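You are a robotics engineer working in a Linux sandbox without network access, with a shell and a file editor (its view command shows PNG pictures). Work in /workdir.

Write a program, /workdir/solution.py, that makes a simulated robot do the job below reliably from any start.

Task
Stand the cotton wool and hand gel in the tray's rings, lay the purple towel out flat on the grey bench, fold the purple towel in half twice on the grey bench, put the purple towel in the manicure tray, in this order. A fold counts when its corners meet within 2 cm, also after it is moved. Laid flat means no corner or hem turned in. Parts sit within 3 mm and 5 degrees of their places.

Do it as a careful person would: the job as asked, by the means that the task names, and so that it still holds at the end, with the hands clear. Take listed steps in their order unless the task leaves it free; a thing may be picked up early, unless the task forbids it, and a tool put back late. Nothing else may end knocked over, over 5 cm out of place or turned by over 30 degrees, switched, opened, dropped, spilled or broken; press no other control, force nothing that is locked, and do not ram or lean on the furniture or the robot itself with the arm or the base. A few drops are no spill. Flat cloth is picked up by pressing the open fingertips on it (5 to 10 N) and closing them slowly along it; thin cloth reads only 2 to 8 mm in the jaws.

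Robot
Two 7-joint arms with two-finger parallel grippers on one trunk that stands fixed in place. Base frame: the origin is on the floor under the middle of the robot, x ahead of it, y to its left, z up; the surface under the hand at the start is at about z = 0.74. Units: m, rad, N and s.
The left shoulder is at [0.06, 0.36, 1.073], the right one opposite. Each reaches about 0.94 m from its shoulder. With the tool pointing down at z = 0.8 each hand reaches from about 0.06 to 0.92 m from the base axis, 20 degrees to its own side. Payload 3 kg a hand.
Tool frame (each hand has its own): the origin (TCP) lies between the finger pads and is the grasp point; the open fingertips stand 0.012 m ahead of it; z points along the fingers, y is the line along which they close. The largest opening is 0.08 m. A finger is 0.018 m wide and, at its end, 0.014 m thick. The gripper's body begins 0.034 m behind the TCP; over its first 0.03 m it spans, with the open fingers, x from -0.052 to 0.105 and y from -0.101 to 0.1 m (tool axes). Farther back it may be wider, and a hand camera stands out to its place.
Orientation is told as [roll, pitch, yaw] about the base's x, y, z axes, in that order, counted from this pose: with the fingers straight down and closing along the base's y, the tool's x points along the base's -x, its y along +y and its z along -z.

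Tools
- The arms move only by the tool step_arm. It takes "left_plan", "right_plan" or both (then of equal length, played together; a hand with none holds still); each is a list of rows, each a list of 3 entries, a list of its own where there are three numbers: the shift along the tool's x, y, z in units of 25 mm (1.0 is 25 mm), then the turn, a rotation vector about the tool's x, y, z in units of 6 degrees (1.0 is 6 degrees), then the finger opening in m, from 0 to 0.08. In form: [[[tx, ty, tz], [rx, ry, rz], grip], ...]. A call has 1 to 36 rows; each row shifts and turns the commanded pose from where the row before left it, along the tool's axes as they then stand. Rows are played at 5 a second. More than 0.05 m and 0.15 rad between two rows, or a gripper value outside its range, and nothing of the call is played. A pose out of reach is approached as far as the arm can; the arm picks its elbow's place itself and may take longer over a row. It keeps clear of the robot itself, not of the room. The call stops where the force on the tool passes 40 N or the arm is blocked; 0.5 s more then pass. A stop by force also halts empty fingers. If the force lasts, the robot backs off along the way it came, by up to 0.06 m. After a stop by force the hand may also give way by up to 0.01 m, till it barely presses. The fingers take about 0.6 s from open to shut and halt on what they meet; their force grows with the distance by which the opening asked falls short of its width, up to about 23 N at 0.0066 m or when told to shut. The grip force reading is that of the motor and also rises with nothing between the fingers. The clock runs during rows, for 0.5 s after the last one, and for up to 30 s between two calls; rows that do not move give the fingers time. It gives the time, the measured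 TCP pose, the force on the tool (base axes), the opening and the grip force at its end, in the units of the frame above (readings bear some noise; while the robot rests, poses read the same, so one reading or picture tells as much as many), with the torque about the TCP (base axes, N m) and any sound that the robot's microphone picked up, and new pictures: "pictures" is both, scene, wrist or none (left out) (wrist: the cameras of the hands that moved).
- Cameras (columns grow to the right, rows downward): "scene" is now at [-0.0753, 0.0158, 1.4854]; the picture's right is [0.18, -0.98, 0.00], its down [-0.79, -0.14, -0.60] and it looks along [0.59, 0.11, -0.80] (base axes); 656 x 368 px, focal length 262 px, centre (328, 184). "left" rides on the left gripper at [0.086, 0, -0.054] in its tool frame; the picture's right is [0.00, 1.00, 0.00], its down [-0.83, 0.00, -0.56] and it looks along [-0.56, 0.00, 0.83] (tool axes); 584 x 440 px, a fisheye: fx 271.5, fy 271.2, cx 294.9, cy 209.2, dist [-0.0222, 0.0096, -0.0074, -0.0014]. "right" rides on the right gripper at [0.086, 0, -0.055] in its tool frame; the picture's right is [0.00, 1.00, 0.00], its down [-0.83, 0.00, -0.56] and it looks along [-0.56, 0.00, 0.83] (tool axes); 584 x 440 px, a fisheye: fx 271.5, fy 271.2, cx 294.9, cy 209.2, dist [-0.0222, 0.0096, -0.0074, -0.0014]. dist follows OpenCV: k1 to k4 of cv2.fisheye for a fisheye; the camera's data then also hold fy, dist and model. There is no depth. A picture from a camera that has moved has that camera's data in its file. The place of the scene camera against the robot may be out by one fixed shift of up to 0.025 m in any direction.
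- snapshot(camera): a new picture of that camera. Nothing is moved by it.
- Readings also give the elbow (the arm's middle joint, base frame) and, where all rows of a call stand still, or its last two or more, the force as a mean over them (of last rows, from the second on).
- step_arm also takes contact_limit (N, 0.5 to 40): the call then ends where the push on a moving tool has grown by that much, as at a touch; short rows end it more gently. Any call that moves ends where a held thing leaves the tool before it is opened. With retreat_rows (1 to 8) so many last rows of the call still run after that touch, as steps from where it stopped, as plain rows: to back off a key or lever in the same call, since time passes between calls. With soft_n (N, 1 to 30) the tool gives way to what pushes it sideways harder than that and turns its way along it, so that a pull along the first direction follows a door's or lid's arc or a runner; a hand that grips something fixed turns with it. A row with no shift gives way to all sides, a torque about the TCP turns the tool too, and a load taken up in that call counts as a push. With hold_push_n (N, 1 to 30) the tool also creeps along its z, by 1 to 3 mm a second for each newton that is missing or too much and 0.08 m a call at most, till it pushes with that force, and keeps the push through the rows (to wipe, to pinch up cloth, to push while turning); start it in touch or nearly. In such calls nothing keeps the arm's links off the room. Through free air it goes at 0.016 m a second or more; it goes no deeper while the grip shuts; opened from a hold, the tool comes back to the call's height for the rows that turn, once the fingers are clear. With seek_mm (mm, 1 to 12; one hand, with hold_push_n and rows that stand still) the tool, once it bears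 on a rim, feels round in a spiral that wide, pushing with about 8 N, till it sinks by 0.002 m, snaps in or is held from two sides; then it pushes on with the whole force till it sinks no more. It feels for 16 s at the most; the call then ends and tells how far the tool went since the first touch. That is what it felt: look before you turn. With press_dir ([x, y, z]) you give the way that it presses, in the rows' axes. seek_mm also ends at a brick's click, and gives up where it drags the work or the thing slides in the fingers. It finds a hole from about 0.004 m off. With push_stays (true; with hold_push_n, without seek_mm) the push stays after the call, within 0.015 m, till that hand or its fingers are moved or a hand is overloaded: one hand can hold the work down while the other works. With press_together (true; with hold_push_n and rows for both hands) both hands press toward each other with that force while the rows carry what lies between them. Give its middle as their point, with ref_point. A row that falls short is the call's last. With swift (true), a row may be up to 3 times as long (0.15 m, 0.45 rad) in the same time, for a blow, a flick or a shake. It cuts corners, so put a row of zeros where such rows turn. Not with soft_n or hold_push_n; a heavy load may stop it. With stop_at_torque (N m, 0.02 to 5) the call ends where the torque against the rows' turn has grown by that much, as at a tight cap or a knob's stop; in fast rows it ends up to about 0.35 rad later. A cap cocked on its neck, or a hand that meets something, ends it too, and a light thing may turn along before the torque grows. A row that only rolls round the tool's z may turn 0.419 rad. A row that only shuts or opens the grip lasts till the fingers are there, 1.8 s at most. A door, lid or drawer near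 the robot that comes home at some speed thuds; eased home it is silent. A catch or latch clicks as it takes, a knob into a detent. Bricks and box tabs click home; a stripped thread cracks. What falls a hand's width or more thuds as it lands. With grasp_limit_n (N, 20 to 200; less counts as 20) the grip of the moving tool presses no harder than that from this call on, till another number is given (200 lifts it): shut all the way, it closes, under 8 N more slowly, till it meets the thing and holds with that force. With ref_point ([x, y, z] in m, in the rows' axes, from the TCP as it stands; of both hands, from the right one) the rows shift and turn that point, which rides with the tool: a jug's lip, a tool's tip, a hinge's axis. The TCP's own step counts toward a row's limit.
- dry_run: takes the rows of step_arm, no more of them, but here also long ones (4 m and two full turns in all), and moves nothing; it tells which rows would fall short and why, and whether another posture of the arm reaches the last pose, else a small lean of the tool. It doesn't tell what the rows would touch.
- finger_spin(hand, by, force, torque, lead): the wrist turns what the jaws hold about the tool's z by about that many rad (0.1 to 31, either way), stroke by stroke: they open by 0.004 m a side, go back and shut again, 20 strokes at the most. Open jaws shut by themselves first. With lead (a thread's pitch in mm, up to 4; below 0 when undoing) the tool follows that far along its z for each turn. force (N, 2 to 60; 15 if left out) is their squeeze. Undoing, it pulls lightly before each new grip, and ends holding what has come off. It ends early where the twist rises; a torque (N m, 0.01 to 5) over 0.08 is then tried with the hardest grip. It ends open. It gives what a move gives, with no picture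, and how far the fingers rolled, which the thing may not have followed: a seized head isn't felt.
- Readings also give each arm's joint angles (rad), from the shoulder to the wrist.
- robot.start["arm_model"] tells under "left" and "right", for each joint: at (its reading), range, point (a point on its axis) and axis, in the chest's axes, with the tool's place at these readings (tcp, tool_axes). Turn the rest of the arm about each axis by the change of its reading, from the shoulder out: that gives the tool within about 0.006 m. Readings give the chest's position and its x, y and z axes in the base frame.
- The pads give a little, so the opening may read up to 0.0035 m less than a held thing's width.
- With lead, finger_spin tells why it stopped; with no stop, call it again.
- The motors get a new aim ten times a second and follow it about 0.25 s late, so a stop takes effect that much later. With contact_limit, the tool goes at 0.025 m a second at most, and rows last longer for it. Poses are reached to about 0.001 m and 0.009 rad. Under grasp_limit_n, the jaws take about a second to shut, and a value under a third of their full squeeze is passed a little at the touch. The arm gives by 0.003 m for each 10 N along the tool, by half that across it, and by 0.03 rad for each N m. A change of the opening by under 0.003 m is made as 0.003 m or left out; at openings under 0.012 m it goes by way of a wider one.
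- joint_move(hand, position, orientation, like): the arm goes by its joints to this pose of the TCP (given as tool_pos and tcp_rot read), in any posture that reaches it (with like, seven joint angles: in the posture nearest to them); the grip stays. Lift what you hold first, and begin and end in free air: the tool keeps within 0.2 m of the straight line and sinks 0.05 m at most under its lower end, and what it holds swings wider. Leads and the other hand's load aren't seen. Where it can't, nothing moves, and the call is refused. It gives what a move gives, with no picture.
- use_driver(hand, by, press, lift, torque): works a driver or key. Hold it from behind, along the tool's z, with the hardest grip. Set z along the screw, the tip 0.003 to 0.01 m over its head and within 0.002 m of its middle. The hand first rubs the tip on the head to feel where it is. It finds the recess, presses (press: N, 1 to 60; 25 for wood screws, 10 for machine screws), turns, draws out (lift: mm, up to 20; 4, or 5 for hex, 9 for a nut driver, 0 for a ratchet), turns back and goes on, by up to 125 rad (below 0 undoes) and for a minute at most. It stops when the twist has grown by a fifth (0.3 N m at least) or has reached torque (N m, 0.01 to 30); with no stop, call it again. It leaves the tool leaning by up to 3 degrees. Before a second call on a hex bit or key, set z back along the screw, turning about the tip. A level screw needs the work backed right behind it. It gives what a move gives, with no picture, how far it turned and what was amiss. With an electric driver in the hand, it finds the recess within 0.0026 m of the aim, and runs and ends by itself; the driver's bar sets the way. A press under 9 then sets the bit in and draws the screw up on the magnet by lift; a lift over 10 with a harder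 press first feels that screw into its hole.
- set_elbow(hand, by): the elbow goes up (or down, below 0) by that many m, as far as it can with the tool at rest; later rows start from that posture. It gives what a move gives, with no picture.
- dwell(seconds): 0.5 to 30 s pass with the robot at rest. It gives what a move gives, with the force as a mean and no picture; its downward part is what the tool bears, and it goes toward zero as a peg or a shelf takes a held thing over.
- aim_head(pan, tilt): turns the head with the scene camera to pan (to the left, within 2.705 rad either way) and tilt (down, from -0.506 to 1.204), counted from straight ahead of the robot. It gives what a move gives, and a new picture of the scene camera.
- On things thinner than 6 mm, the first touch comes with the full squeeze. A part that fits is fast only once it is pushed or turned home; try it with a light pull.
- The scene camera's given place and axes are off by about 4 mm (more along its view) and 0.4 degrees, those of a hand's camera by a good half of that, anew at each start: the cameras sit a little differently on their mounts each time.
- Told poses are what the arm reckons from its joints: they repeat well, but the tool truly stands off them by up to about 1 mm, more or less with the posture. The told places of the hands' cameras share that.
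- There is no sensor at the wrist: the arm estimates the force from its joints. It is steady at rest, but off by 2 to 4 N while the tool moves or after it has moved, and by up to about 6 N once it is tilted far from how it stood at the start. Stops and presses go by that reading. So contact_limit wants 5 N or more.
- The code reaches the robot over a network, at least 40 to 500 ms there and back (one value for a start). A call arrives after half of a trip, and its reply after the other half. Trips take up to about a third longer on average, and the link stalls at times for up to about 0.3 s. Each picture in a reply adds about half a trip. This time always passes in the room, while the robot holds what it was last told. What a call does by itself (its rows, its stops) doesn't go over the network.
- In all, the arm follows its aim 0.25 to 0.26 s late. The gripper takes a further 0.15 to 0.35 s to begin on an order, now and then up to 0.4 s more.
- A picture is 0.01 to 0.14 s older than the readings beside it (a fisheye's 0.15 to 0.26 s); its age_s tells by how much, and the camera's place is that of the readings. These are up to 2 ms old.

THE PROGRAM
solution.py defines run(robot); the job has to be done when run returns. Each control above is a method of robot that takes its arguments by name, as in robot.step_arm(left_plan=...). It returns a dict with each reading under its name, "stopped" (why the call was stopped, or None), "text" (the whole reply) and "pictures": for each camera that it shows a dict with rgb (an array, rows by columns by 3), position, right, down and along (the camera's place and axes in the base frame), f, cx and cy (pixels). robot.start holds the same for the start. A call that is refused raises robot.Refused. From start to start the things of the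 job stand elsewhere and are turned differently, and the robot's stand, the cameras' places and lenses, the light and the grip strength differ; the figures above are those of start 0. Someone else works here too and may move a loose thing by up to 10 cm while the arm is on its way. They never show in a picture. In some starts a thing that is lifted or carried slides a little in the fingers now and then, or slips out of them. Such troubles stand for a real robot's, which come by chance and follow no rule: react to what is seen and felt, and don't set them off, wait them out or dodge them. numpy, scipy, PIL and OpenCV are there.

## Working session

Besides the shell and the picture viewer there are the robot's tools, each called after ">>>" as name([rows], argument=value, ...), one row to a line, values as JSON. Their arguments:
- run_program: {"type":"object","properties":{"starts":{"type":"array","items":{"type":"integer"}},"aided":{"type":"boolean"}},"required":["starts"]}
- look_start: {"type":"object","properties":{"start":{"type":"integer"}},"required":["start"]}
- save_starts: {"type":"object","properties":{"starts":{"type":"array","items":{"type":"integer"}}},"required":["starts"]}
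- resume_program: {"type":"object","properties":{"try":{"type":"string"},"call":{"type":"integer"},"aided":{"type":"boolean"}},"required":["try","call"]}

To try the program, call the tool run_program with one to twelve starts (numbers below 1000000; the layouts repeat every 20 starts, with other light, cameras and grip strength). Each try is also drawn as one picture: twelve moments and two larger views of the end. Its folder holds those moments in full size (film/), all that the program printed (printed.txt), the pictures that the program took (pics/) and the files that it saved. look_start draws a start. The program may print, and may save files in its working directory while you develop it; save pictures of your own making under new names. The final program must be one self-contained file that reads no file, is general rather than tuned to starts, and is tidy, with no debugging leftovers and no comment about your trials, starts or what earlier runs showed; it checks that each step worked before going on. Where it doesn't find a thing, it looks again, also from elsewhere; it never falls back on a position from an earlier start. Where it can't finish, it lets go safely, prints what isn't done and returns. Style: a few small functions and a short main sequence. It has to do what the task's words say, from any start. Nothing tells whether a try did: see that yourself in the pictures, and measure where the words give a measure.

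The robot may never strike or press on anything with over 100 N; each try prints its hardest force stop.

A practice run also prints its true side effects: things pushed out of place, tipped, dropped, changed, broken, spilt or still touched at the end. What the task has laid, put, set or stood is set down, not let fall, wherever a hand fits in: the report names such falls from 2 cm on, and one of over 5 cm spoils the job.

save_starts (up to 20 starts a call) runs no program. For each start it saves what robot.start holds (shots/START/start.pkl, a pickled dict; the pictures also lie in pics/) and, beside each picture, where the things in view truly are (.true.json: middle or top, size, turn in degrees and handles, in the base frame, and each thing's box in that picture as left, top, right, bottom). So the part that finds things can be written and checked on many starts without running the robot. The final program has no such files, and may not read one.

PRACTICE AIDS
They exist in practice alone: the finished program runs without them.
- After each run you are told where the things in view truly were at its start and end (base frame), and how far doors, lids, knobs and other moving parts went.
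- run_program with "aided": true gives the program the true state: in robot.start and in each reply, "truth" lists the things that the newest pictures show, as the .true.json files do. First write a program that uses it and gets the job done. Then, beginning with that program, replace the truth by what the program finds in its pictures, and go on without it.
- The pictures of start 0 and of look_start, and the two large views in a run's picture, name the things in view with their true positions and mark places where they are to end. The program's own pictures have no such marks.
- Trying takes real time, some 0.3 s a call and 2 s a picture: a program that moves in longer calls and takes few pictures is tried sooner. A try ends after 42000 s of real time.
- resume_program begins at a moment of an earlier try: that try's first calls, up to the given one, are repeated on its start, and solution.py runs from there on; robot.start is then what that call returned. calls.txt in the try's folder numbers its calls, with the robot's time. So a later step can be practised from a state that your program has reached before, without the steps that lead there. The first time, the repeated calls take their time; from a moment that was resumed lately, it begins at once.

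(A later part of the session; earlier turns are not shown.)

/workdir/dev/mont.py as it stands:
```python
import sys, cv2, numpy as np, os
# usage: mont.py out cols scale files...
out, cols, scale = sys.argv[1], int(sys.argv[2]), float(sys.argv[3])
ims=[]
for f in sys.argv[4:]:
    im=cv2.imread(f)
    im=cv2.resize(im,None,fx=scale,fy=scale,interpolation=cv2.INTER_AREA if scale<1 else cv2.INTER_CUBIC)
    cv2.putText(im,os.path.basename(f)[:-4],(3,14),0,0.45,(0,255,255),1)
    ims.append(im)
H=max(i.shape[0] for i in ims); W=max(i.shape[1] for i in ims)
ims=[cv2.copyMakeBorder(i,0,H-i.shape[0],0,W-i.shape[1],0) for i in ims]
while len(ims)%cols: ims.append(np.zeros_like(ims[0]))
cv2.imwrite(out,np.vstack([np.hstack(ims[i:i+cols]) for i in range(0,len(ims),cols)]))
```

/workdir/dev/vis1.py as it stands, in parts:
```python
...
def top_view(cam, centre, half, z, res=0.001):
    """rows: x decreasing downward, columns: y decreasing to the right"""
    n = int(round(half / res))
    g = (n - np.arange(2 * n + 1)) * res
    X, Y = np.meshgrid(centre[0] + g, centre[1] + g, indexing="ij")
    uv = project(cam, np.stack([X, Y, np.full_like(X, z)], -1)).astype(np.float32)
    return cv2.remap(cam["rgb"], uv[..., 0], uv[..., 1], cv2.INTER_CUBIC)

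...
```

```bash
cd /workdir; for R in $(ls -d runs/* | tail -2); do echo $R; cat $R/log.txt; done
```

```text
runs/009_start14
   T  (580 50 3) (525 125 3) (426 116 4) (433 -142 13) 0.35 top 74
   T survey (580 50 3) (525 125 3) (426 116 4) (433 -142 13) 0.35 top 74
   area 0.0444 [([596, 120], 94), ([547, 138], 153), ([525, 141], 102), ([430, 116], 85), ([434, -149], 88), ([642, -15], 112)]
pressed t=7 l [0.433, 0.098, 0.756] Fz4 o40.0 J456[2.5, -0.3, 0.2] r [0.438, -0.129, 0.757] Fz4 o40.0 J456[2.5, -0.6, 0.2]
pinched t=9 l [0.447, 0.089, 0.756] Fz8 o4.5 J456[2.4, -0.2, 0.2] r [0.454, -0.123, 0.756] Fz8 o4.3 J456[2.5, -0.6, 0.3]
   T  (580 50 3) (527 126 3) (453 102 5) (458 -137 2) 0.33 top 69
hang t=14 l [0.302, 0.104, 1.192] Fz-0 o4.3 J456[2.4, 0.1, 1.4] r [0.301, -0.137, 1.191] Fz-0 o4.3 J456[2.4, 0.3, 1.5]
   T  (320 -145 28) (309 125 35) (300 118 442) (300 -151 437) 0.08 top 454
laid t=20 l [0.745, 0.106, 0.766] Fz1 o4.3 J456[1.4, -0.0, 0.8] r [0.744, -0.136, 0.767] Fz-0 o4.3 J456[1.4, -0.3, 0.8]
   T  (364 -149 5) (366 127 4) (743 119 15) (744 -150 12) 0.92 top 27
   T survey (364 -149 5) (367 127 4) (801 122 3) (798 -150 12) 1.0 top 14
   area 0.1231 [([808, 121], 86), ([369, 125], 95), ([366, -153], 89), ([810, -155], 88)]
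wall 253.6033
pressed t=32 l [0.38, -0.139, 0.756] Fz6 o40.5 J456[2.0, -0.3, 0.5] r [0.782, -0.14, 0.758] Fz8 o39.8 J456[1.5, -1.6, 0.2]
pinched t=34 l [0.381, -0.122, 0.756] Fz5 o4.3 J456[2.1, -0.3, 0.4] r [0.783, -0.123, 0.758] Fz14 o4.5 J456[1.4, -1.6, 0.2]
   T  (369 -121 13) (365 121 4) (801 121 3) (802 -124 16) 0.94 top 18
down t=38 l [0.382, 0.108, 0.765] Fz1 o4.0 J456[2.6, -0.2, 0.1] r [0.785, 0.102, 0.763] Fz6 o4.0 J456[0.8, -1.2, 0.6]
   T  (370 109 23) (365 125 3) (803 123 3) (804 102 21) 0.49 top 26
SHORT 0.1397 head pan, tilt: [0.188, 0.897] [[0.202, 1.143, 1.004, 1.216, -1.485, 1.436, -1.061], [0.316, -0.131, 0.113, 2.712, 0.031, 0.564, -0.103]]
runs/009_start2
   T  (537 -193 3) (488 -112 3) (378 -127 12) (401 -388 13) 0.33 top 75
   T survey (537 -193 3) (488 -112 3) (378 -127 12) (401 -388 13) 0.33 top 75
   area 0.0411 [([534, -120], 143), ([489, -83], 90), ([457, -139], 145), ([514, -230], 173), ([376, -124], 81), ([400, -391], 86), ([591, -241], 100)]
pressed t=8 l [0.38, -0.143, 0.756] Fz5 o40.0 J456[2.0, -0.3, 0.5] r [0.402, -0.372, 0.756] Fz7 o40.0 J456[2.8, 0.1, -0.0]
pinched t=11 l [0.396, -0.149, 0.756] Fz6 o3.3 J456[1.9, -0.3, 0.5] r [0.418, -0.365, 0.756] Fz8 o5.2 J456[2.8, 0.1, 0.0]
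   T  (542 -197 3) (497 -114 3) (399 -142 9) (425 -377 11) 0.29 top 74
hang t=17 l [0.303, -0.095, 1.193] Fz-2 o3.3 J456[1.9, 0.1, 1.4] r [0.301, -0.335, 1.192] Fz1 o1.5 J456[2.6, -0.1, 1.6]
   T  (327 -318 8) (247 -73 39) (303 -88 446) (301 -347 445) 0.08 top 446
laid t=23 l [0.747, -0.095, 0.769] Fz-0 o3.0 J456[0.9, -0.2, 0.8] r [0.745, -0.336, 0.767] Fz1 o1.5 J456[1.6, 0.2, 0.7]
   T  (351 -324 3) (369 -49 4) (748 -87 23) (745 -347 20) 0.92 top 30
   T survey (351 -324 3) (369 -49 4) (799 -82 3) (781 -351 6) 1.0 top 10
   area 0.1178 [([797, -82], 89), ([369, -50], 96), ([350, -324], 89), ([777, -349], 98)]
wall 267.8431
pressed t=39 l [0.368, -0.316, 0.756] Fz5 o40.0 J456[1.3, -0.2, 0.8] r [0.766, -0.34, 0.756] Fz2 o40.0 J456[1.5, -0.0, 0.7]
pinched t=41 l [0.37, -0.3, 0.758] Fz8 o2.2 J456[1.4, -0.2, 0.8] r [0.767, -0.322, 0.756] Fz4 o3.0 J456[1.5, -0.0, 0.7]
   T  (354 -298 5) (369 -49 4) (800 -83 3) (782 -323 10) 0.96 top 15
down t=45 l [0.382, -0.068, 0.764] Fz2 o2.2 J456[2.2, -0.1, 0.4] r [0.781, -0.1, 0.764] Fz0 o3.0 J456[1.1, -0.1, 0.9]
   T  (366 -66 11) (370 -38 4) (799 -82 3) (796 -101 18) 0.52 top 19
   T survey (360 -64 12) (366 -53 4) (800 -83 3) (790 -88 17) 0.52 top 19
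   area 0.0609 [([797, -82], 91), ([352, -66], 120), ([346, -188], 79), ([801, -216], 74)]
wall 425.8917
strip [0.576, -0.1292] (144.94268798828125, 453.9554748535156) [0.998, -0.0625]
pressed t=57 r [0.79, -0.143, 0.758] Fz0 o50.0 J456[0.9, 0.2, 1.2]
pinched t=59 r [0.771, -0.141, 0.758] Fz5 o7.8 J456[1.1, 0.2, 1.1]
   T  (365 -62 12) (372 -50 4) (796 -95 16) (783 -91 30) 0.49 top 30
down t=65 r [0.373, -0.118, 0.776] Fz1 o4.4 J456[2.7, 0.2, 0.1]
   T  (351 -61 12) (357 -49 4) (377 -70 52) (362 -63 42) 0.27 top 55
   T survey (351 -61 9) (357 -49 4) (360 -50 24) (344 -59 17) 0.27 top 49
   area 0.033 [([571, -50], 88), ([366, -41], 152), ([337, -66], 143), ([333, -180], 96), ([555, -201], 91)]
wall 586.1089
```

```bash
cd /workdir; R=runs/009_start2; python3 dev/mont.py dev/v.png 6 0.45 $(ls $R/pics/*.png | grep -v scene | tail -n +5)
```

```text
(no output)
```

View /workdir/dev/v.png

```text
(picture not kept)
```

```bash
cd /workdir; cat > dev/shots.py <<'EOF'
import sys,os
os.chdir('/tmp'); exec(open('/workdir/dev/lib1.py').read()); exec(open('/workdir/dev/vis1.py').read()); os.chdir('/workdir')
ims=[]
for a in sys.argv[1:]:
    run,idx=a.split(':'); S=pickle.load(open(f'runs/{run}/shots.pkl','rb'))
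    for i in idx.split(','):
        cam,t=S[int(i)]; c=t['centre']
        im=top_view(cam,c,0.25,0.75).copy()[:,80:-80].copy()
        for k in t['own_corners']: cv2.circle(im,(int(170-(k[1]-c[1])*1000),int(250-(k[0]-c[0])*1000)),2,(255,255,0),1)
        ims.append(im)
cv2.imwrite('dev/v2.png',np.hstack(ims)[:,:,::-1])
EOF
python3 dev/shots.py 009_start2:1,2,3 009_start14:1
```

```text
(no output)
```

View /workdir/dev/v2.png

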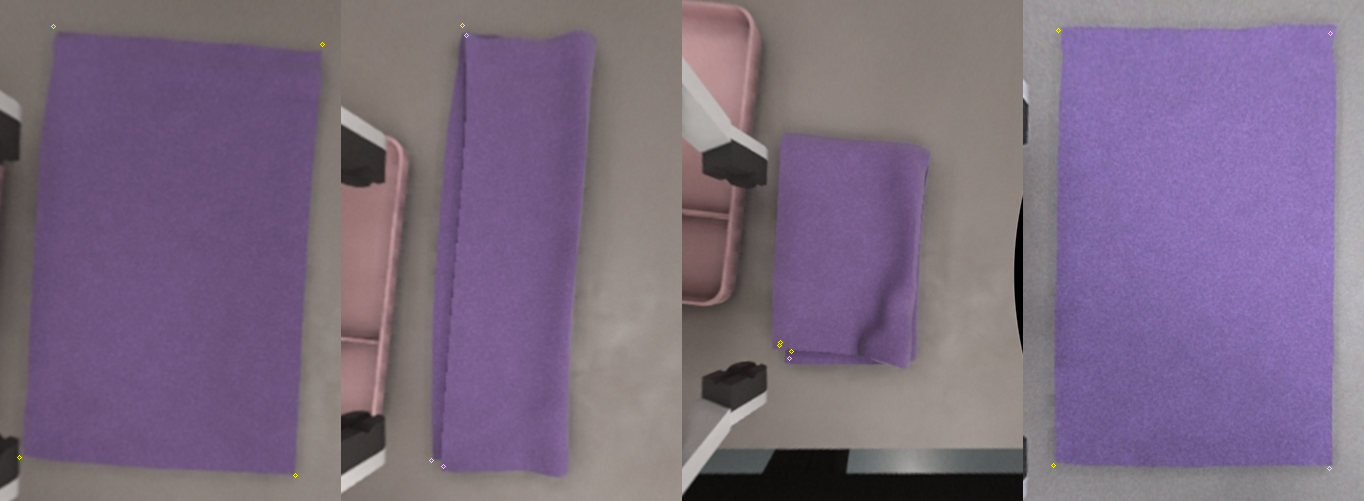

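```bash
cd /workdir; cat > dev/crop.py <<'EOF'
import sys, cv2, numpy as np, os
cols=int(sys.argv[1]); ims=[]
for f in sys.argv[2:]:
    im=cv2.imread(f)[215:375,185:405].astype(np.float32)
    im=np.clip(255*(im/np.percentile(im,99))**0.75,0,255).astype(np.uint8)
    im=cv2.resize(im,None,fx=1.35,fy=1.35,interpolation=cv2.INTER_CUBIC)
    cv2.putText(im,f.split('/')[1][4:]+' '+os.path.basename(f)[:-4],(3,14),0,0.45,(0,255,255),1); ims.append(im)
while len(ims)%cols: ims.append(np.zeros_like(ims[0]))
cv2.imwrite('dev/v.png',np.vstack([np.hstack(ims[i:i+cols]) for i in range(0,len(ims),cols)]))
EOF
ls runs/009_start14/pics/*left.png | xargs -n1 basename | tr '\n' ' '; A=runs/009_start2/pics; B=runs/009_start14/pics; python3 dev/crop.py 4 $A/017_left.png $A/018_left.png $A/019_left.png $A/021_left.png $A/017_right.png $A/018_right.png $A/019_right.png $A/021_right.png $(ls $B/*left.png | tail -n 5 | head -4) $(ls $B/*right.png | tail -n 5 | head -4)
```

```text
000_left.png 001_left.png 004_left.png 005_left.png 006_left.png 008_left.png 010_left.png 012_left.png 017_left.png 018_left.png 019_left.png 021_left.png 023_left.png 
```

View /workdir/dev/v.png

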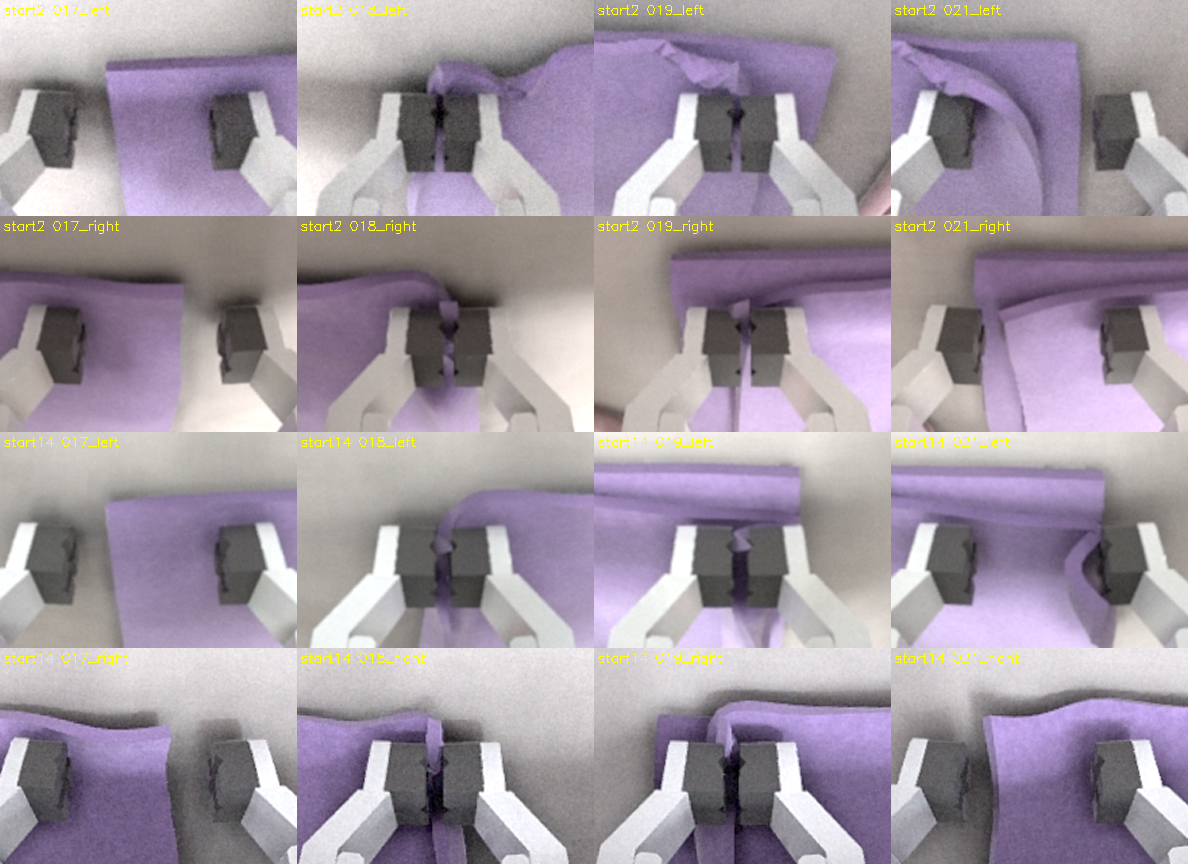

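```bash
cd /workdir; cat dev/lib1.py; cat dev/vis1.py
```

```text
import pickle, time
import cv2
import numpy as np
from scipy.ndimage import gaussian_filter1d
from scipy.spatial.transform import Rotation as Rot

HANDS = ("left", "right")
SHOULDER = {"left": np.array([0.06, 0.36, 1.073]), "right": np.array([0.06, -0.36, 1.073])}
MID_YAW = {"left": np.radians(-50), "right": np.radians(75)}
DOWN = np.diag([-1.0, 1.0, -1.0])
BENCH = 0.74
TIP = 0.012

LOG = open("log.txt", "w")
def log(*a):
    print(*[np.round(x, 4).tolist() if isinstance(x, (np.ndarray, float)) else x for x in a], file=LOG); LOG.flush()

def unit(v): return np.asarray(v, float) / np.linalg.norm(v)
def cross(a, b): return a[..., 0] * b[..., 1] - a[..., 1] * b[..., 0]
def at(p, z): return np.array([p[0], p[1], z])
def axes(yaw=0.0, pitch=0.0, roll=0.0):
    return Rot.from_euler("xyz", [roll, pitch, yaw]).as_matrix() @ DOWN

def leaned(R, toward, angle):
    return Rot.from_rotvec(np.cross([0, 0, -1], at(unit(toward[:2]), 0)) * angle).as_matrix() @ R

def jaws_along(hand, v, lean=0.0, mid=None):
    mid = MID_YAW[hand] if mid is None else mid
    yaw = (np.arctan2(v[1], v[0]) - mid) % np.pi + mid - np.pi / 2
    return leaned(axes(yaw), v, lean)

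def stretch(hand, p, R):
    out = at(p - SHOULDER[hand], 0)
    out = unit(out - R[:, 2] * (out @ R[:, 2]))
    return np.linalg.norm(p - 0.207 * R[:, 2] - 0.088 * out - SHOULDER[hand])

def reachable(hand, p, R, toward=None, least=0.26):
    toward = p - SHOULDER[hand] if toward is None else toward
    options = [leaned(R, toward, s * a) for a in np.arange(0, 0.71, 0.025) for s in (1, -1)]
    miss = [max(0, least - stretch(hand, p, S), stretch(hand, p, S) - 0.705) for S in options]
    return options[int(np.argmin(miss))]

class Short(Exception): pass

class Arms:
    def __init__(self, robot):
        self.robot, self.now = robot, robot.start
        self.grip = {h: (0.0 if self.now[h + "_grip_force"] > 3 else min(0.08, round(self.now[h + "_opening"], 3))) for h in HANDS}
    def pos(self, h): return np.array(self.now[h + "_tool_pos"])
    def rot(self, h): return axes(*self.now[h + "_tcp_rot"][::-1])
    def rows(self, h, poses):
        p, R, out = self.pos(h), self.rot(h), []
        for q, S, g in poses:
            out.append([(R.T @ (q - p) / 0.025).tolist(), (Rot.from_matrix(R.T @ S).as_rotvec() / np.radians(6)).tolist(), float(g)])
            p, R = q, S
        return out
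    def play(self, paths, pictures=None, **kw):
        n = len(next(iter(paths.values())))
        for i in range(0, n, 36):
            part = {h: paths[h][i:i + 36] for h in paths}
            extra = dict(pictures=pictures) if pictures and i + 36 >= n else {}
            self.now = self.robot.step_arm(**{h + "_plan": self.rows(h, part[h]) for h in part}, **kw, **extra)
            for h in part: self.grip[h] = part[h][-1][2]
            if self.now["stopped"]:
                log("STOP", self.now["stopped"][:110]); break
            err = max(np.linalg.norm(self.pos(h) - part[h][-1][0]) for h in part)
            if err > 0.012:
                log("SHORT", err, self.now["text"].split("\n")[-1], [self.now[h + "_joint angles"] for h in part]); raise Short()
        return self.now
    def move(self, goals, speed=0.23, ease=1, rest=0, **kw):
        """goals: hand -> list of (p, R, grip)"""
        ways = {}
        for h, w in goals.items():
            way = [(self.pos(h), self.rot(h), self.grip[h])]
            for goal in (w if isinstance(w, list) else [w]):
                way.append(tuple(old if new is None else new for old, new in zip(way[-1], (*goal, None, None))))
            ways[h] = [(np.array(p, float), R, g) for p, R, g in way]
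        m = len(next(iter(ways.values()))) - 1
        legs = [max(max(np.linalg.norm(w[k + 1][0] - w[k][0]) / (speed / 5), Rot.from_matrix(w[k][1].T @ w[k + 1][1]).magnitude() / 0.135, 1e-3) for w in ways.values()) for k in range(m)]
        n = int(np.ceil(sum(legs)))
        run = np.cumsum(np.convolve(np.ones(n), np.ones(ease) / ease)) / n * sum(legs)
        paths = {h: [] for h in ways}
        for s in np.interp(run, np.r_[0, np.cumsum(legs)], np.arange(m + 1)):
            k = min(int(s - 1e-9), m - 1)
            for h, w in ways.items():
                (p, R, _), (q, S, g) = w[k], w[k + 1]
                paths[h].append((p + (q - p) * (s - k), R @ Rot.from_rotvec(Rot.from_matrix(R.T @ S).as_rotvec() * (s - k)).as_matrix(), g))
        return self.play({h: path + path[-1:] * rest for h, path in paths.items()}, **kw)
    def show(self, tag, hands=HANDS):
        n = self.now
        log(tag, "t=%.0f" % n["t"], *["%s %s Fz%.0f o%.1f J456%s" % (h[0], np.round(self.pos(h), 3).tolist(), n[h + "_wrist_force"][2], 1000 * n[h + "_opening"], np.round(n[h + "_joint angles"][3:6], 1).tolist()) for h in hands])

def truth(r, name, key=None):
    for t in r.get("truth", []):
        if t["name"] == name and (key is None or key in t): return t

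def tw(A, tag=""):
    t = truth(A.now, "purple towel")
    if t: log("   T", tag, " ".join("(%d %d %d)" % (c[0] * 1000, c[1] * 1000, c[2] * 1000 - 740) for c in t["own_corners"]), t["lies_open"], "top", round(t["top_z"] * 1000 - 740))
    return t

def project(cam, pts):
    d = np.asarray(pts, float) - cam["position"]
    x, y, z = d @ cam["right"], d @ cam["down"], d @ cam["along"]
    if "dist" in cam:
        r = np.hypot(x, y) + 1e-9
        th = np.arctan2(r, z)
        k = cam["dist"]
        s = th * (1 + k[0] * th**2 + k[1] * th**4 + k[2] * th**6 + k[3] * th**8) / r
        s = np.where(th < 1.2, s, 1e3)
    else:
        s = 1 / np.maximum(z, 1e-6)
    return np.stack([cam["cx"] + cam["f"] * x * s, cam["cy"] + cam.get("fy", cam["f"]) * y * s], -1)

def top_view(cam, centre, half, z, res=0.001):
    """rows: x decreasing downward, columns: y decreasing to the right"""
    n = int(round(half / res))
    g = (n - np.arange(2 * n + 1)) * res
    X, Y = np.meshgrid(centre[0] + g, centre[1] + g, indexing="ij")
    uv = project(cam, np.stack([X, Y, np.full_like(X, z)], -1)).astype(np.float32)
    return cv2.remap(cam["rgb"], uv[..., 0], uv[..., 1], cv2.INTER_CUBIC)

def over(p, dist, yaw=0.0, pitch=0.0):
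    R = axes(yaw, pitch)
    return (np.array([p[0], p[1], p[2] + dist]) - R @ np.array([0.086, 0, -0.054]), R)


def outline(cam, centre, z=0.745, half=0.35):
    im = top_view(cam, centre, half, z).astype(np.float32)
    im = cv2.GaussianBlur(im, (0, 0), 1.0) + 6
    bg, rg = np.log(im[..., 2] / im[..., 1]), np.log(im[..., 0] / im[..., 1])
    grey = (np.abs(bg) < 0.2) & (np.abs(rg) < 0.22) & (im[..., 1] > 50)
    bg -= np.median(bg[grey]); rg -= np.median(rg[grey])
    m = ((bg > 0.27) & (rg > 0.05)).astype(np.uint8)
    m = cv2.morphologyEx(m, cv2.MORPH_CLOSE, np.ones((3, 3)))
    cs, _ = cv2.findContours(m, cv2.RETR_EXTERNAL, cv2.CHAIN_APPROX_NONE)
    c = max(cs, key=cv2.contourArea)[:, 0, :].astype(float)
    n = int(round(half / 0.001))
    P = np.stack([centre[0] + (n - c[:, 1]) * 0.001, centre[1] + (n - c[:, 0]) * 0.001], -1)
    from scipy.ndimage import gaussian_filter1d
    P = gaussian_filter1d(P, 1.2, axis=0, mode="wrap")
    Q = np.vstack([P, P[:1]]); s = np.r_[0, np.cumsum(np.linalg.norm(np.diff(Q, axis=0), axis=1))]
    t = np.arange(0, s[-1], 0.001)
    P = np.stack([np.interp(t, s, Q[:, 0]), np.interp(t, s, Q[:, 1])], -1)
    area = 0.5 * np.sum(P[:, 0] * np.roll(P[:, 1], -1) - P[:, 1] * np.roll(P[:, 0], -1))
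    return (P if area > 0 else P[::-1]), abs(area)


def corners(P):
    n = len(P); a = P - np.roll(P, 15, 0); b = np.roll(P, -15, 0) - P
    turn = np.arctan2(cross(a, b), np.sum(a * b, 1))
    out = []
    for i in range(n):
        if turn[i] > 0.7 and turn[i] >= turn[np.arange(i - 15, i + 16) % n].max():
            L = []
            for sg in (-1, 1):
                seg = P[(i + sg * np.arange(5, 32)) % n]; m = seg.mean(0)
                _, sv, vt = np.linalg.svd(seg - m); d = vt[0] * np.sign(vt[0] @ (seg[-1] - seg[0]))
                L.append((m, d, sv[1] / np.sqrt(len(seg))))
            (m0, d0, e0), (m1, d1, e1) = L
            tip = m0 + d0 * cross(m1 - m0, d1) / cross(d0, d1)
            out.append(dict(i=i, p=tip, back=d0, fore=d1, angle=np.degrees(np.arccos(d0 @ d1)), blunt=np.linalg.norm(P - tip, axis=1).min(), bent=max(e0, e1)))
    return out
```

```bash
cd /workdir; cat dev/cloth1.py dev/e7.py; cat dev/shots.py; cat dev/crop.py; ls runs dev; nproc; free -g
```

```text
X = np.array([1.0, 0.0])
PARK = (np.array([0.47, 0.27, 0.95]), axes(-1.0))
SHOTS = []

def survey(A, c, dist=0.33):
    p, R = over(at(c, BENCH), dist, np.pi / 2, 0.4)
    up = {h: at(A.pos(h), max(0.88, A.pos(h)[2])) for h in HANDS}
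    r = A.move({"right": (p, R, 0.08), "left": PARK}, rest=1, pictures="wrist")
    t = tw(A, "survey"); SHOTS.append((r["pictures"]["right"], t)); pickle.dump(SHOTS, open("shots.pkl", "wb"))
    P, area = outline(r["pictures"]["right"], c)
    C = corners(P); log("   area", area, [(np.round(q["p"] * 1000).astype(int).tolist(), round(q["angle"])) for q in C])
    return P, C, np.array(t["own_corners"])[:, :2]

def pinch(A, G, z, w=0.04, depth=0.03, tilt=0.0, end=0.005, n=5, sweep=1.0, via=None):
    """G: hand -> (edge point, inward normal, R)."""
    def pose(h, o):
        e, v, R = G[h]
        off = depth - (sweep * o + (1 - sweep) * w) / 2
        return at(e + v * off, z + (o / 2 + 0.014) * np.sin(tilt)), leaned(R, v, tilt)
    goals = {}
    for h in G:
        p, R = pose(h, w); top = p + [0, 0, 0.06]
        goals[h] = [(top, reachable(h, top, R, least=0.245), w), (p + [0, 0, 0.02], R)]
    A.move(goals)
    A.move({h: pose(h, w) for h in G}, speed=0.05, pictures="wrist"); A.show("pressed", G)
    paths = {h: [(*pose(h, o), o if o > 0.0125 and o > end + 1e-6 else 0.0) for o in np.linspace(w, end, n + 1)[1:]] for h in G}
    A.play({h: paths[h] + paths[h][-1:] * 2 for h in G}, pictures="wrist"); A.show("pinched", G); tw(A)

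def flatten(A, C, k, y0):
    cl, cr = (min(C, key=lambda q: np.linalg.norm(q["p"] - k[i])) for i in (2, 3))
    G = {}
    for h, q, u, v in (("left", cl, cl["fore"], cl["back"]), ("right", cr, cr["back"], cr["fore"])):
        nrm = np.array([-u[1], u[0]]); nrm *= np.sign(nrm @ v)
        G[h] = (q["p"] + 0.016 * u, nrm, jaws_along(h, nrm))
    pinch(A, G, 0.7545)
    side = {"left": 0.121, "right": -0.121}
    def both(W, **kw):
        A.move({h: [(np.array([x, y0 + side[h], z]), reachable(h, np.array([x, y0 + side[h], z]), jaws_along(h, X), X)) for x, z in W] for h in HANDS}, **kw)
    both([(0.44, 0.88), (0.40, 1.05), (0.30, 1.195)], speed=0.17, ease=5, rest=5, pictures="wrist"); A.show("hang"); tw(A)
    both([(0.32, 1.178), (0.40, 1.15), (0.48, 1.11), (0.58, 1.02), (0.68, 0.89), (0.735, 0.79), (0.745, 0.766)], speed=0.15, ease=3, pictures="wrist"); A.show("laid"); tw(A)
    release(A, {h: X for h in HANDS})

def release(A, out, w=0.035):
    A.move({h: (None, None, w) for h in out}, pictures="wrist")
    goals = {}
    for h in out:
        p = A.pos(h) + at(out[h] * 0.012, 0.03); q = p + [0, 0, 0.07]
        goals[h] = [(p, reachable(h, p, A.rot(h))), (q, reachable(h, q, A.rot(h)))]
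    A.move(goals, speed=0.15)

def fold(A, G, T, L, short, zend):
    """G: hand -> (edge point, v, R); T: hand -> target"""
    W = [(0.08, 0.20), (0.28, 0.40), (0.5, 0.44), (0.72, 0.34), (0.88, 0.17)]
    goals = {}
    for h, (e, v, R) in G.items():
        a = A.pos(h)[:2]; b = T[h] - unit(T[h] - e) * short
        pts = [at(a + (b - a) * s, 0.755 + L * f) for s, f in W] + [at(b, zend)]
        goals[h] = [(p, reachable(h, p, R, X, 0.25)) for p in pts]
    A.move(goals, speed=0.14, ease=2, pictures="wrist"); A.show("down", G); tw(A)
    release(A, {h: G[h][1] for h in G})

def fold1(A, k):
    near = sorted(k, key=lambda p: p[0])[:2]; far = sorted(k, key=lambda p: p[0])[2:]
    (nr, nl), (fr, fl) = sorted(near, key=lambda p: p[1]), sorted(far, key=lambda p: p[1])
    u = unit(fr + fl - nr - nl); v = np.array([-u[1], u[0]])
    T = {"left": nl + 0.016 * u, "right": fl - 0.016 * u}
    G = {"left": (nr + 0.016 * u, v, jaws_along("left", v, mid=0)), "right": (fr - 0.016 * u, v, reachable("right", at(T["right"], 0.77), jaws_along("right", v, mid=np.pi), u))}
    A.move({h: (at(G[h][0] + v * 0.1, 0.88), G[h][2]) for h in G})
    pinch(A, G, 0.7545)
    fold(A, G, T, 0.275, 0.02, 0.768)

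def fold2(A, P):
    (c, size, ang) = cv2.minAreaRect((P * 1000).astype(np.float32)); c = np.array(c) / 1000
    u = np.array([np.cos(np.radians(ang)), np.sin(np.radians(ang))])
    if size[0] < size[1]: u = np.array([-u[1], u[0]])
    u *= np.sign(u[0]); L = max(size) / 1000; log("strip", c, size, u)
    G = {"right": (c + u * L / 2, -u, jaws_along("right", u))}
    pinch(A, G, 0.7535, w=0.05, depth=0.038, tilt=0.12, end=0.01)
    fold(A, G, {"right": c - u * L / 2}, L, 0.024, 0.778)
def run(robot):
    A = Arms(robot); t0 = time.time()
    c = np.array(tw(A)["centre"]); y0 = truth(A.now, "grey bench")["top"][1] + 0.31 - 0.115
    try:
        P, C, k = survey(A, c + [-0.03, -0.04, 0], 0.28)
        flatten(A, C, k, y0)
        P, C, k = survey(A, [0.53, y0]); log("wall", time.time() - t0)
        fold1(A, k)
        P, C, k = survey(A, [0.53, y0 + 0.07], 0.28); log("wall", time.time() - t0)
        fold2(A, P)
        P, C, k = survey(A, [0.43, y0 + 0.07], 0.22); log("wall", time.time() - t0)
    except Short: pass
import sys,os
os.chdir('/tmp'); exec(open('/workdir/dev/lib1.py').read()); exec(open('/workdir/dev/vis1.py').read()); os.chdir('/workdir')
ims=[]
for a in sys.argv[1:]:
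    run,idx=a.split(':'); S=pickle.load(open(f'runs/{run}/shots.pkl','rb'))
    for i in idx.split(','):
        cam,t=S[int(i)]; c=t['centre']
        im=top_view(cam,c,0.25,0.75).copy()[:,80:-80].copy()
        for k in t['own_corners']: cv2.circle(im,(int(170-(k[1]-c[1])*1000),int(250-(k[0]-c[0])*1000)),2,(255,255,0),1)
        ims.append(im)
cv2.imwrite('dev/v2.png',np.hstack(ims)[:,:,::-1])
import sys, cv2, numpy as np, os
cols=int(sys.argv[1]); ims=[]
for f in sys.argv[2:]:
    im=cv2.imread(f)[215:375,185:405].astype(np.float32)
    im=np.clip(255*(im/np.percentile(im,99))**0.75,0,255).astype(np.uint8)
    im=cv2.resize(im,None,fx=1.35,fy=1.35,interpolation=cv2.INTER_CUBIC)
    cv2.putText(im,f.split('/')[1][4:]+' '+os.path.basename(f)[:-4],(3,14),0,0.45,(0,255,255),1); ims.append(im)
while len(ims)%cols: ims.append(np.zeros_like(ims[0]))
cv2.imwrite('dev/v.png',np.vstack([np.hstack(ims[i:i+cols]) for i in range(0,len(ims),cols)]))
dev:
cloth1.py
crop.py
e1.py
e2.py
e3.py
e4.py
e5.py
e6.py
e7.py
lib0.py
lib1.py
m0.png
m1.png
m2.png
m3.png
mont.py
shots.py
t1.py
v.png
v2.png
vis0.py
vis1.py

runs:
002_start0
003_start1
004_start22
004_start23
004_start25
004_start26
005_start1
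006_start1
007_start1
008_start0
009_start14
009_start2
2
               total        used        free      shared  buff/cache   available
Mem:               3           0           3           0           0           3
Swap:              0           0           0
```

View /workdir/start0/pics/000_scene.png

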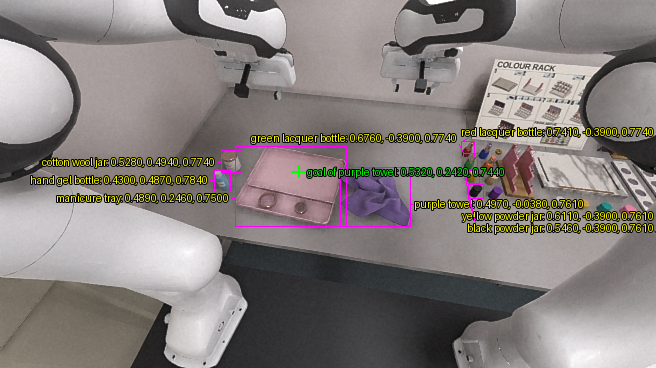

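```bash
cd /workdir; cat runs/009_start2/log.txt; ls runs/009_start2 runs/009_start2/film; cat shots/0/pics/000_scene.true.json 2>/dev/null | head -c 3500; ls shots/0 shots/0/pics
```

```text
   T  (537 -193 3) (488 -112 3) (378 -127 12) (401 -388 13) 0.33 top 75
   T survey (537 -193 3) (488 -112 3) (378 -127 12) (401 -388 13) 0.33 top 75
   area 0.0411 [([534, -120], 143), ([489, -83], 90), ([457, -139], 145), ([514, -230], 173), ([376, -124], 81), ([400, -391], 86), ([591, -241], 100)]
pressed t=8 l [0.38, -0.143, 0.756] Fz5 o40.0 J456[2.0, -0.3, 0.5] r [0.402, -0.372, 0.756] Fz7 o40.0 J456[2.8, 0.1, -0.0]
pinched t=11 l [0.396, -0.149, 0.756] Fz6 o3.3 J456[1.9, -0.3, 0.5] r [0.418, -0.365, 0.756] Fz8 o5.2 J456[2.8, 0.1, 0.0]
   T  (542 -197 3) (497 -114 3) (399 -142 9) (425 -377 11) 0.29 top 74
hang t=17 l [0.303, -0.095, 1.193] Fz-2 o3.3 J456[1.9, 0.1, 1.4] r [0.301, -0.335, 1.192] Fz1 o1.5 J456[2.6, -0.1, 1.6]
   T  (327 -318 8) (247 -73 39) (303 -88 446) (301 -347 445) 0.08 top 446
laid t=23 l [0.747, -0.095, 0.769] Fz-0 o3.0 J456[0.9, -0.2, 0.8] r [0.745, -0.336, 0.767] Fz1 o1.5 J456[1.6, 0.2, 0.7]
   T  (351 -324 3) (369 -49 4) (748 -87 23) (745 -347 20) 0.92 top 30
   T survey (351 -324 3) (369 -49 4) (799 -82 3) (781 -351 6) 1.0 top 10
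   area 0.1178 [([797, -82], 89), ([369, -50], 96), ([350, -324], 89), ([777, -349], 98)]
wall 267.8431
pressed t=39 l [0.368, -0.316, 0.756] Fz5 o40.0 J456[1.3, -0.2, 0.8] r [0.766, -0.34, 0.756] Fz2 o40.0 J456[1.5, -0.0, 0.7]
pinched t=41 l [0.37, -0.3, 0.758] Fz8 o2.2 J456[1.4, -0.2, 0.8] r [0.767, -0.322, 0.756] Fz4 o3.0 J456[1.5, -0.0, 0.7]
   T  (354 -298 5) (369 -49 4) (800 -83 3) (782 -323 10) 0.96 top 15
down t=45 l [0.382, -0.068, 0.764] Fz2 o2.2 J456[2.2, -0.1, 0.4] r [0.781, -0.1, 0.764] Fz0 o3.0 J456[1.1, -0.1, 0.9]
   T  (366 -66 11) (370 -38 4) (799 -82 3) (796 -101 18) 0.52 top 19
   T survey (360 -64 12) (366 -53 4) (800 -83 3) (790 -88 17) 0.52 top 19
   area 0.0609 [([797, -82], 91), ([352, -66], 120), ([346, -188], 79), ([801, -216], 74)]
wall 425.8917
strip [0.576, -0.1292] (144.94268798828125, 453.9554748535156) [0.998, -0.0625]
pressed t=57 r [0.79, -0.143, 0.758] Fz0 o50.0 J456[0.9, 0.2, 1.2]
pinched t=59 r [0.771, -0.141, 0.758] Fz5 o7.8 J456[1.1, 0.2, 1.1]
   T  (365 -62 12) (372 -50 4) (796 -95 16) (783 -91 30) 0.49 top 30
down t=65 r [0.373, -0.118, 0.776] Fz1 o4.4 J456[2.7, 0.2, 0.1]
   T  (351 -61 12) (357 -49 4) (377 -70 52) (362 -63 42) 0.27 top 55
   T survey (351 -61 9) (357 -49 4) (360 -50 24) (344 -59 17) 0.27 top 49
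   area 0.033 [([571, -50], 88), ([366, -41], 152), ([337, -66], 143), ([333, -180], 96), ([555, -201], 91)]
wall 586.1089
runs/009_start2:
calls.txt
film
film.png
log.txt
pics
printed.txt
shots.pkl
solution.py

runs/009_start2/film:
00_0s.png
01_7s.png
02_17s.png
03_23s.png
04_31s.png
05_37s.png
06_45s.png
07_52s.png
08_59s.png
09_65s.png
10_70s.png
11_70s.png
{"time_s": 0.0, "things": [{"name": "manicure tray", "centre": [0.489, 0.246, 0.75], "size": [0.29, 0.33, 0.02], "yaw": -5.0, "tilt": 0, "foot_top_z": [0.74, 0.76], "box": [235, 146, 346, 226]}, {"name": "cotton wool jar", "centre": [0.528, 0.494, 0.774], "size": [0.052, 0.052, 0.068], "yaw": -118.0, "tilt": 0, "foot_top_z": [0.74, 0.808], "box": [221, 150, 241, 172]}, {"name": "hand gel bottle", "centre": [0.43, 0.487, 0.784], "size": [0.034, 0.034, 0.088], "yaw": -101.0, "tilt": 0, "foot_top_z": [0.74, 0.828], "box": [214, 170, 230, 191]}, {"name": "purple towel", "centre": [0.497, -0.038, 0.761], "corners": [[0.383, -0.006, 0.747], [0.375, -0.159, 0.754], [0.604, -0.081, 0.75], [0.522, 0.079, 0.764]], "top_z": 0.802, "own_corners": [[0.565, -0.018, 0.743], [0.523, 0.059, 0.743], [0.428, 0.068, 0.744], [0.375, -0.159, 0.754]], "lies_open": 0.31, "box": [340, 167, 410, 226]}, {"name": "grey bench", "top": [0.647, -0.31, 0.74], "size": [2.06, 0.782], "yaw": 90.0}, {"name": "manicure tray", "top": [0.532, 0.242, 0.744], "size": [0.192, 0.32], "yaw": 175.0}, {"name": "green lacquer bottle", "centre": [0.676, -0.39, 0.774], "size": [0.03, 0.03, 0.068], "yaw": -90.0, "tilt": 0, "foot_top_z": [0.74, 0.808], "box": [463, 153, 477, 170]}, {"name": "yellow powder jar", "centre": [0.611, -0.39, 0.761], "size": [0.03, 0.03, 0.042], "yaw": -90.0, "tilt": 0, "foot_top_z": [0.74, 0.782], "box": [466, 170, 479, 183]}, {"name":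 "red lacquer bottle", "centre": [0.741, -0.39, 0.774], "size": [0.03, 0.03, 0.068], "yaw": -90.0, "tilt": 0, "foot_top_z": [0.74, 0.808], "box": [461, 141, 474, 157]}, {"name": "black powder jar", "centre": [0.546, -0.39, 0.761], "size": [0.03, 0.03, 0.042], "yaw": -90.0, "tilt": 0, "foot_top_z": [0.74, 0.782], "box": [468, 184, 483, 198]}]}shots/0:
pics
start.pkl

shots/0/pics:
000_left.json
000_left.png
000_left.true.json
000_right.json
000_right.png
000_right.true.json
000_scene.json
000_scene.png
000_scene.true.json
```

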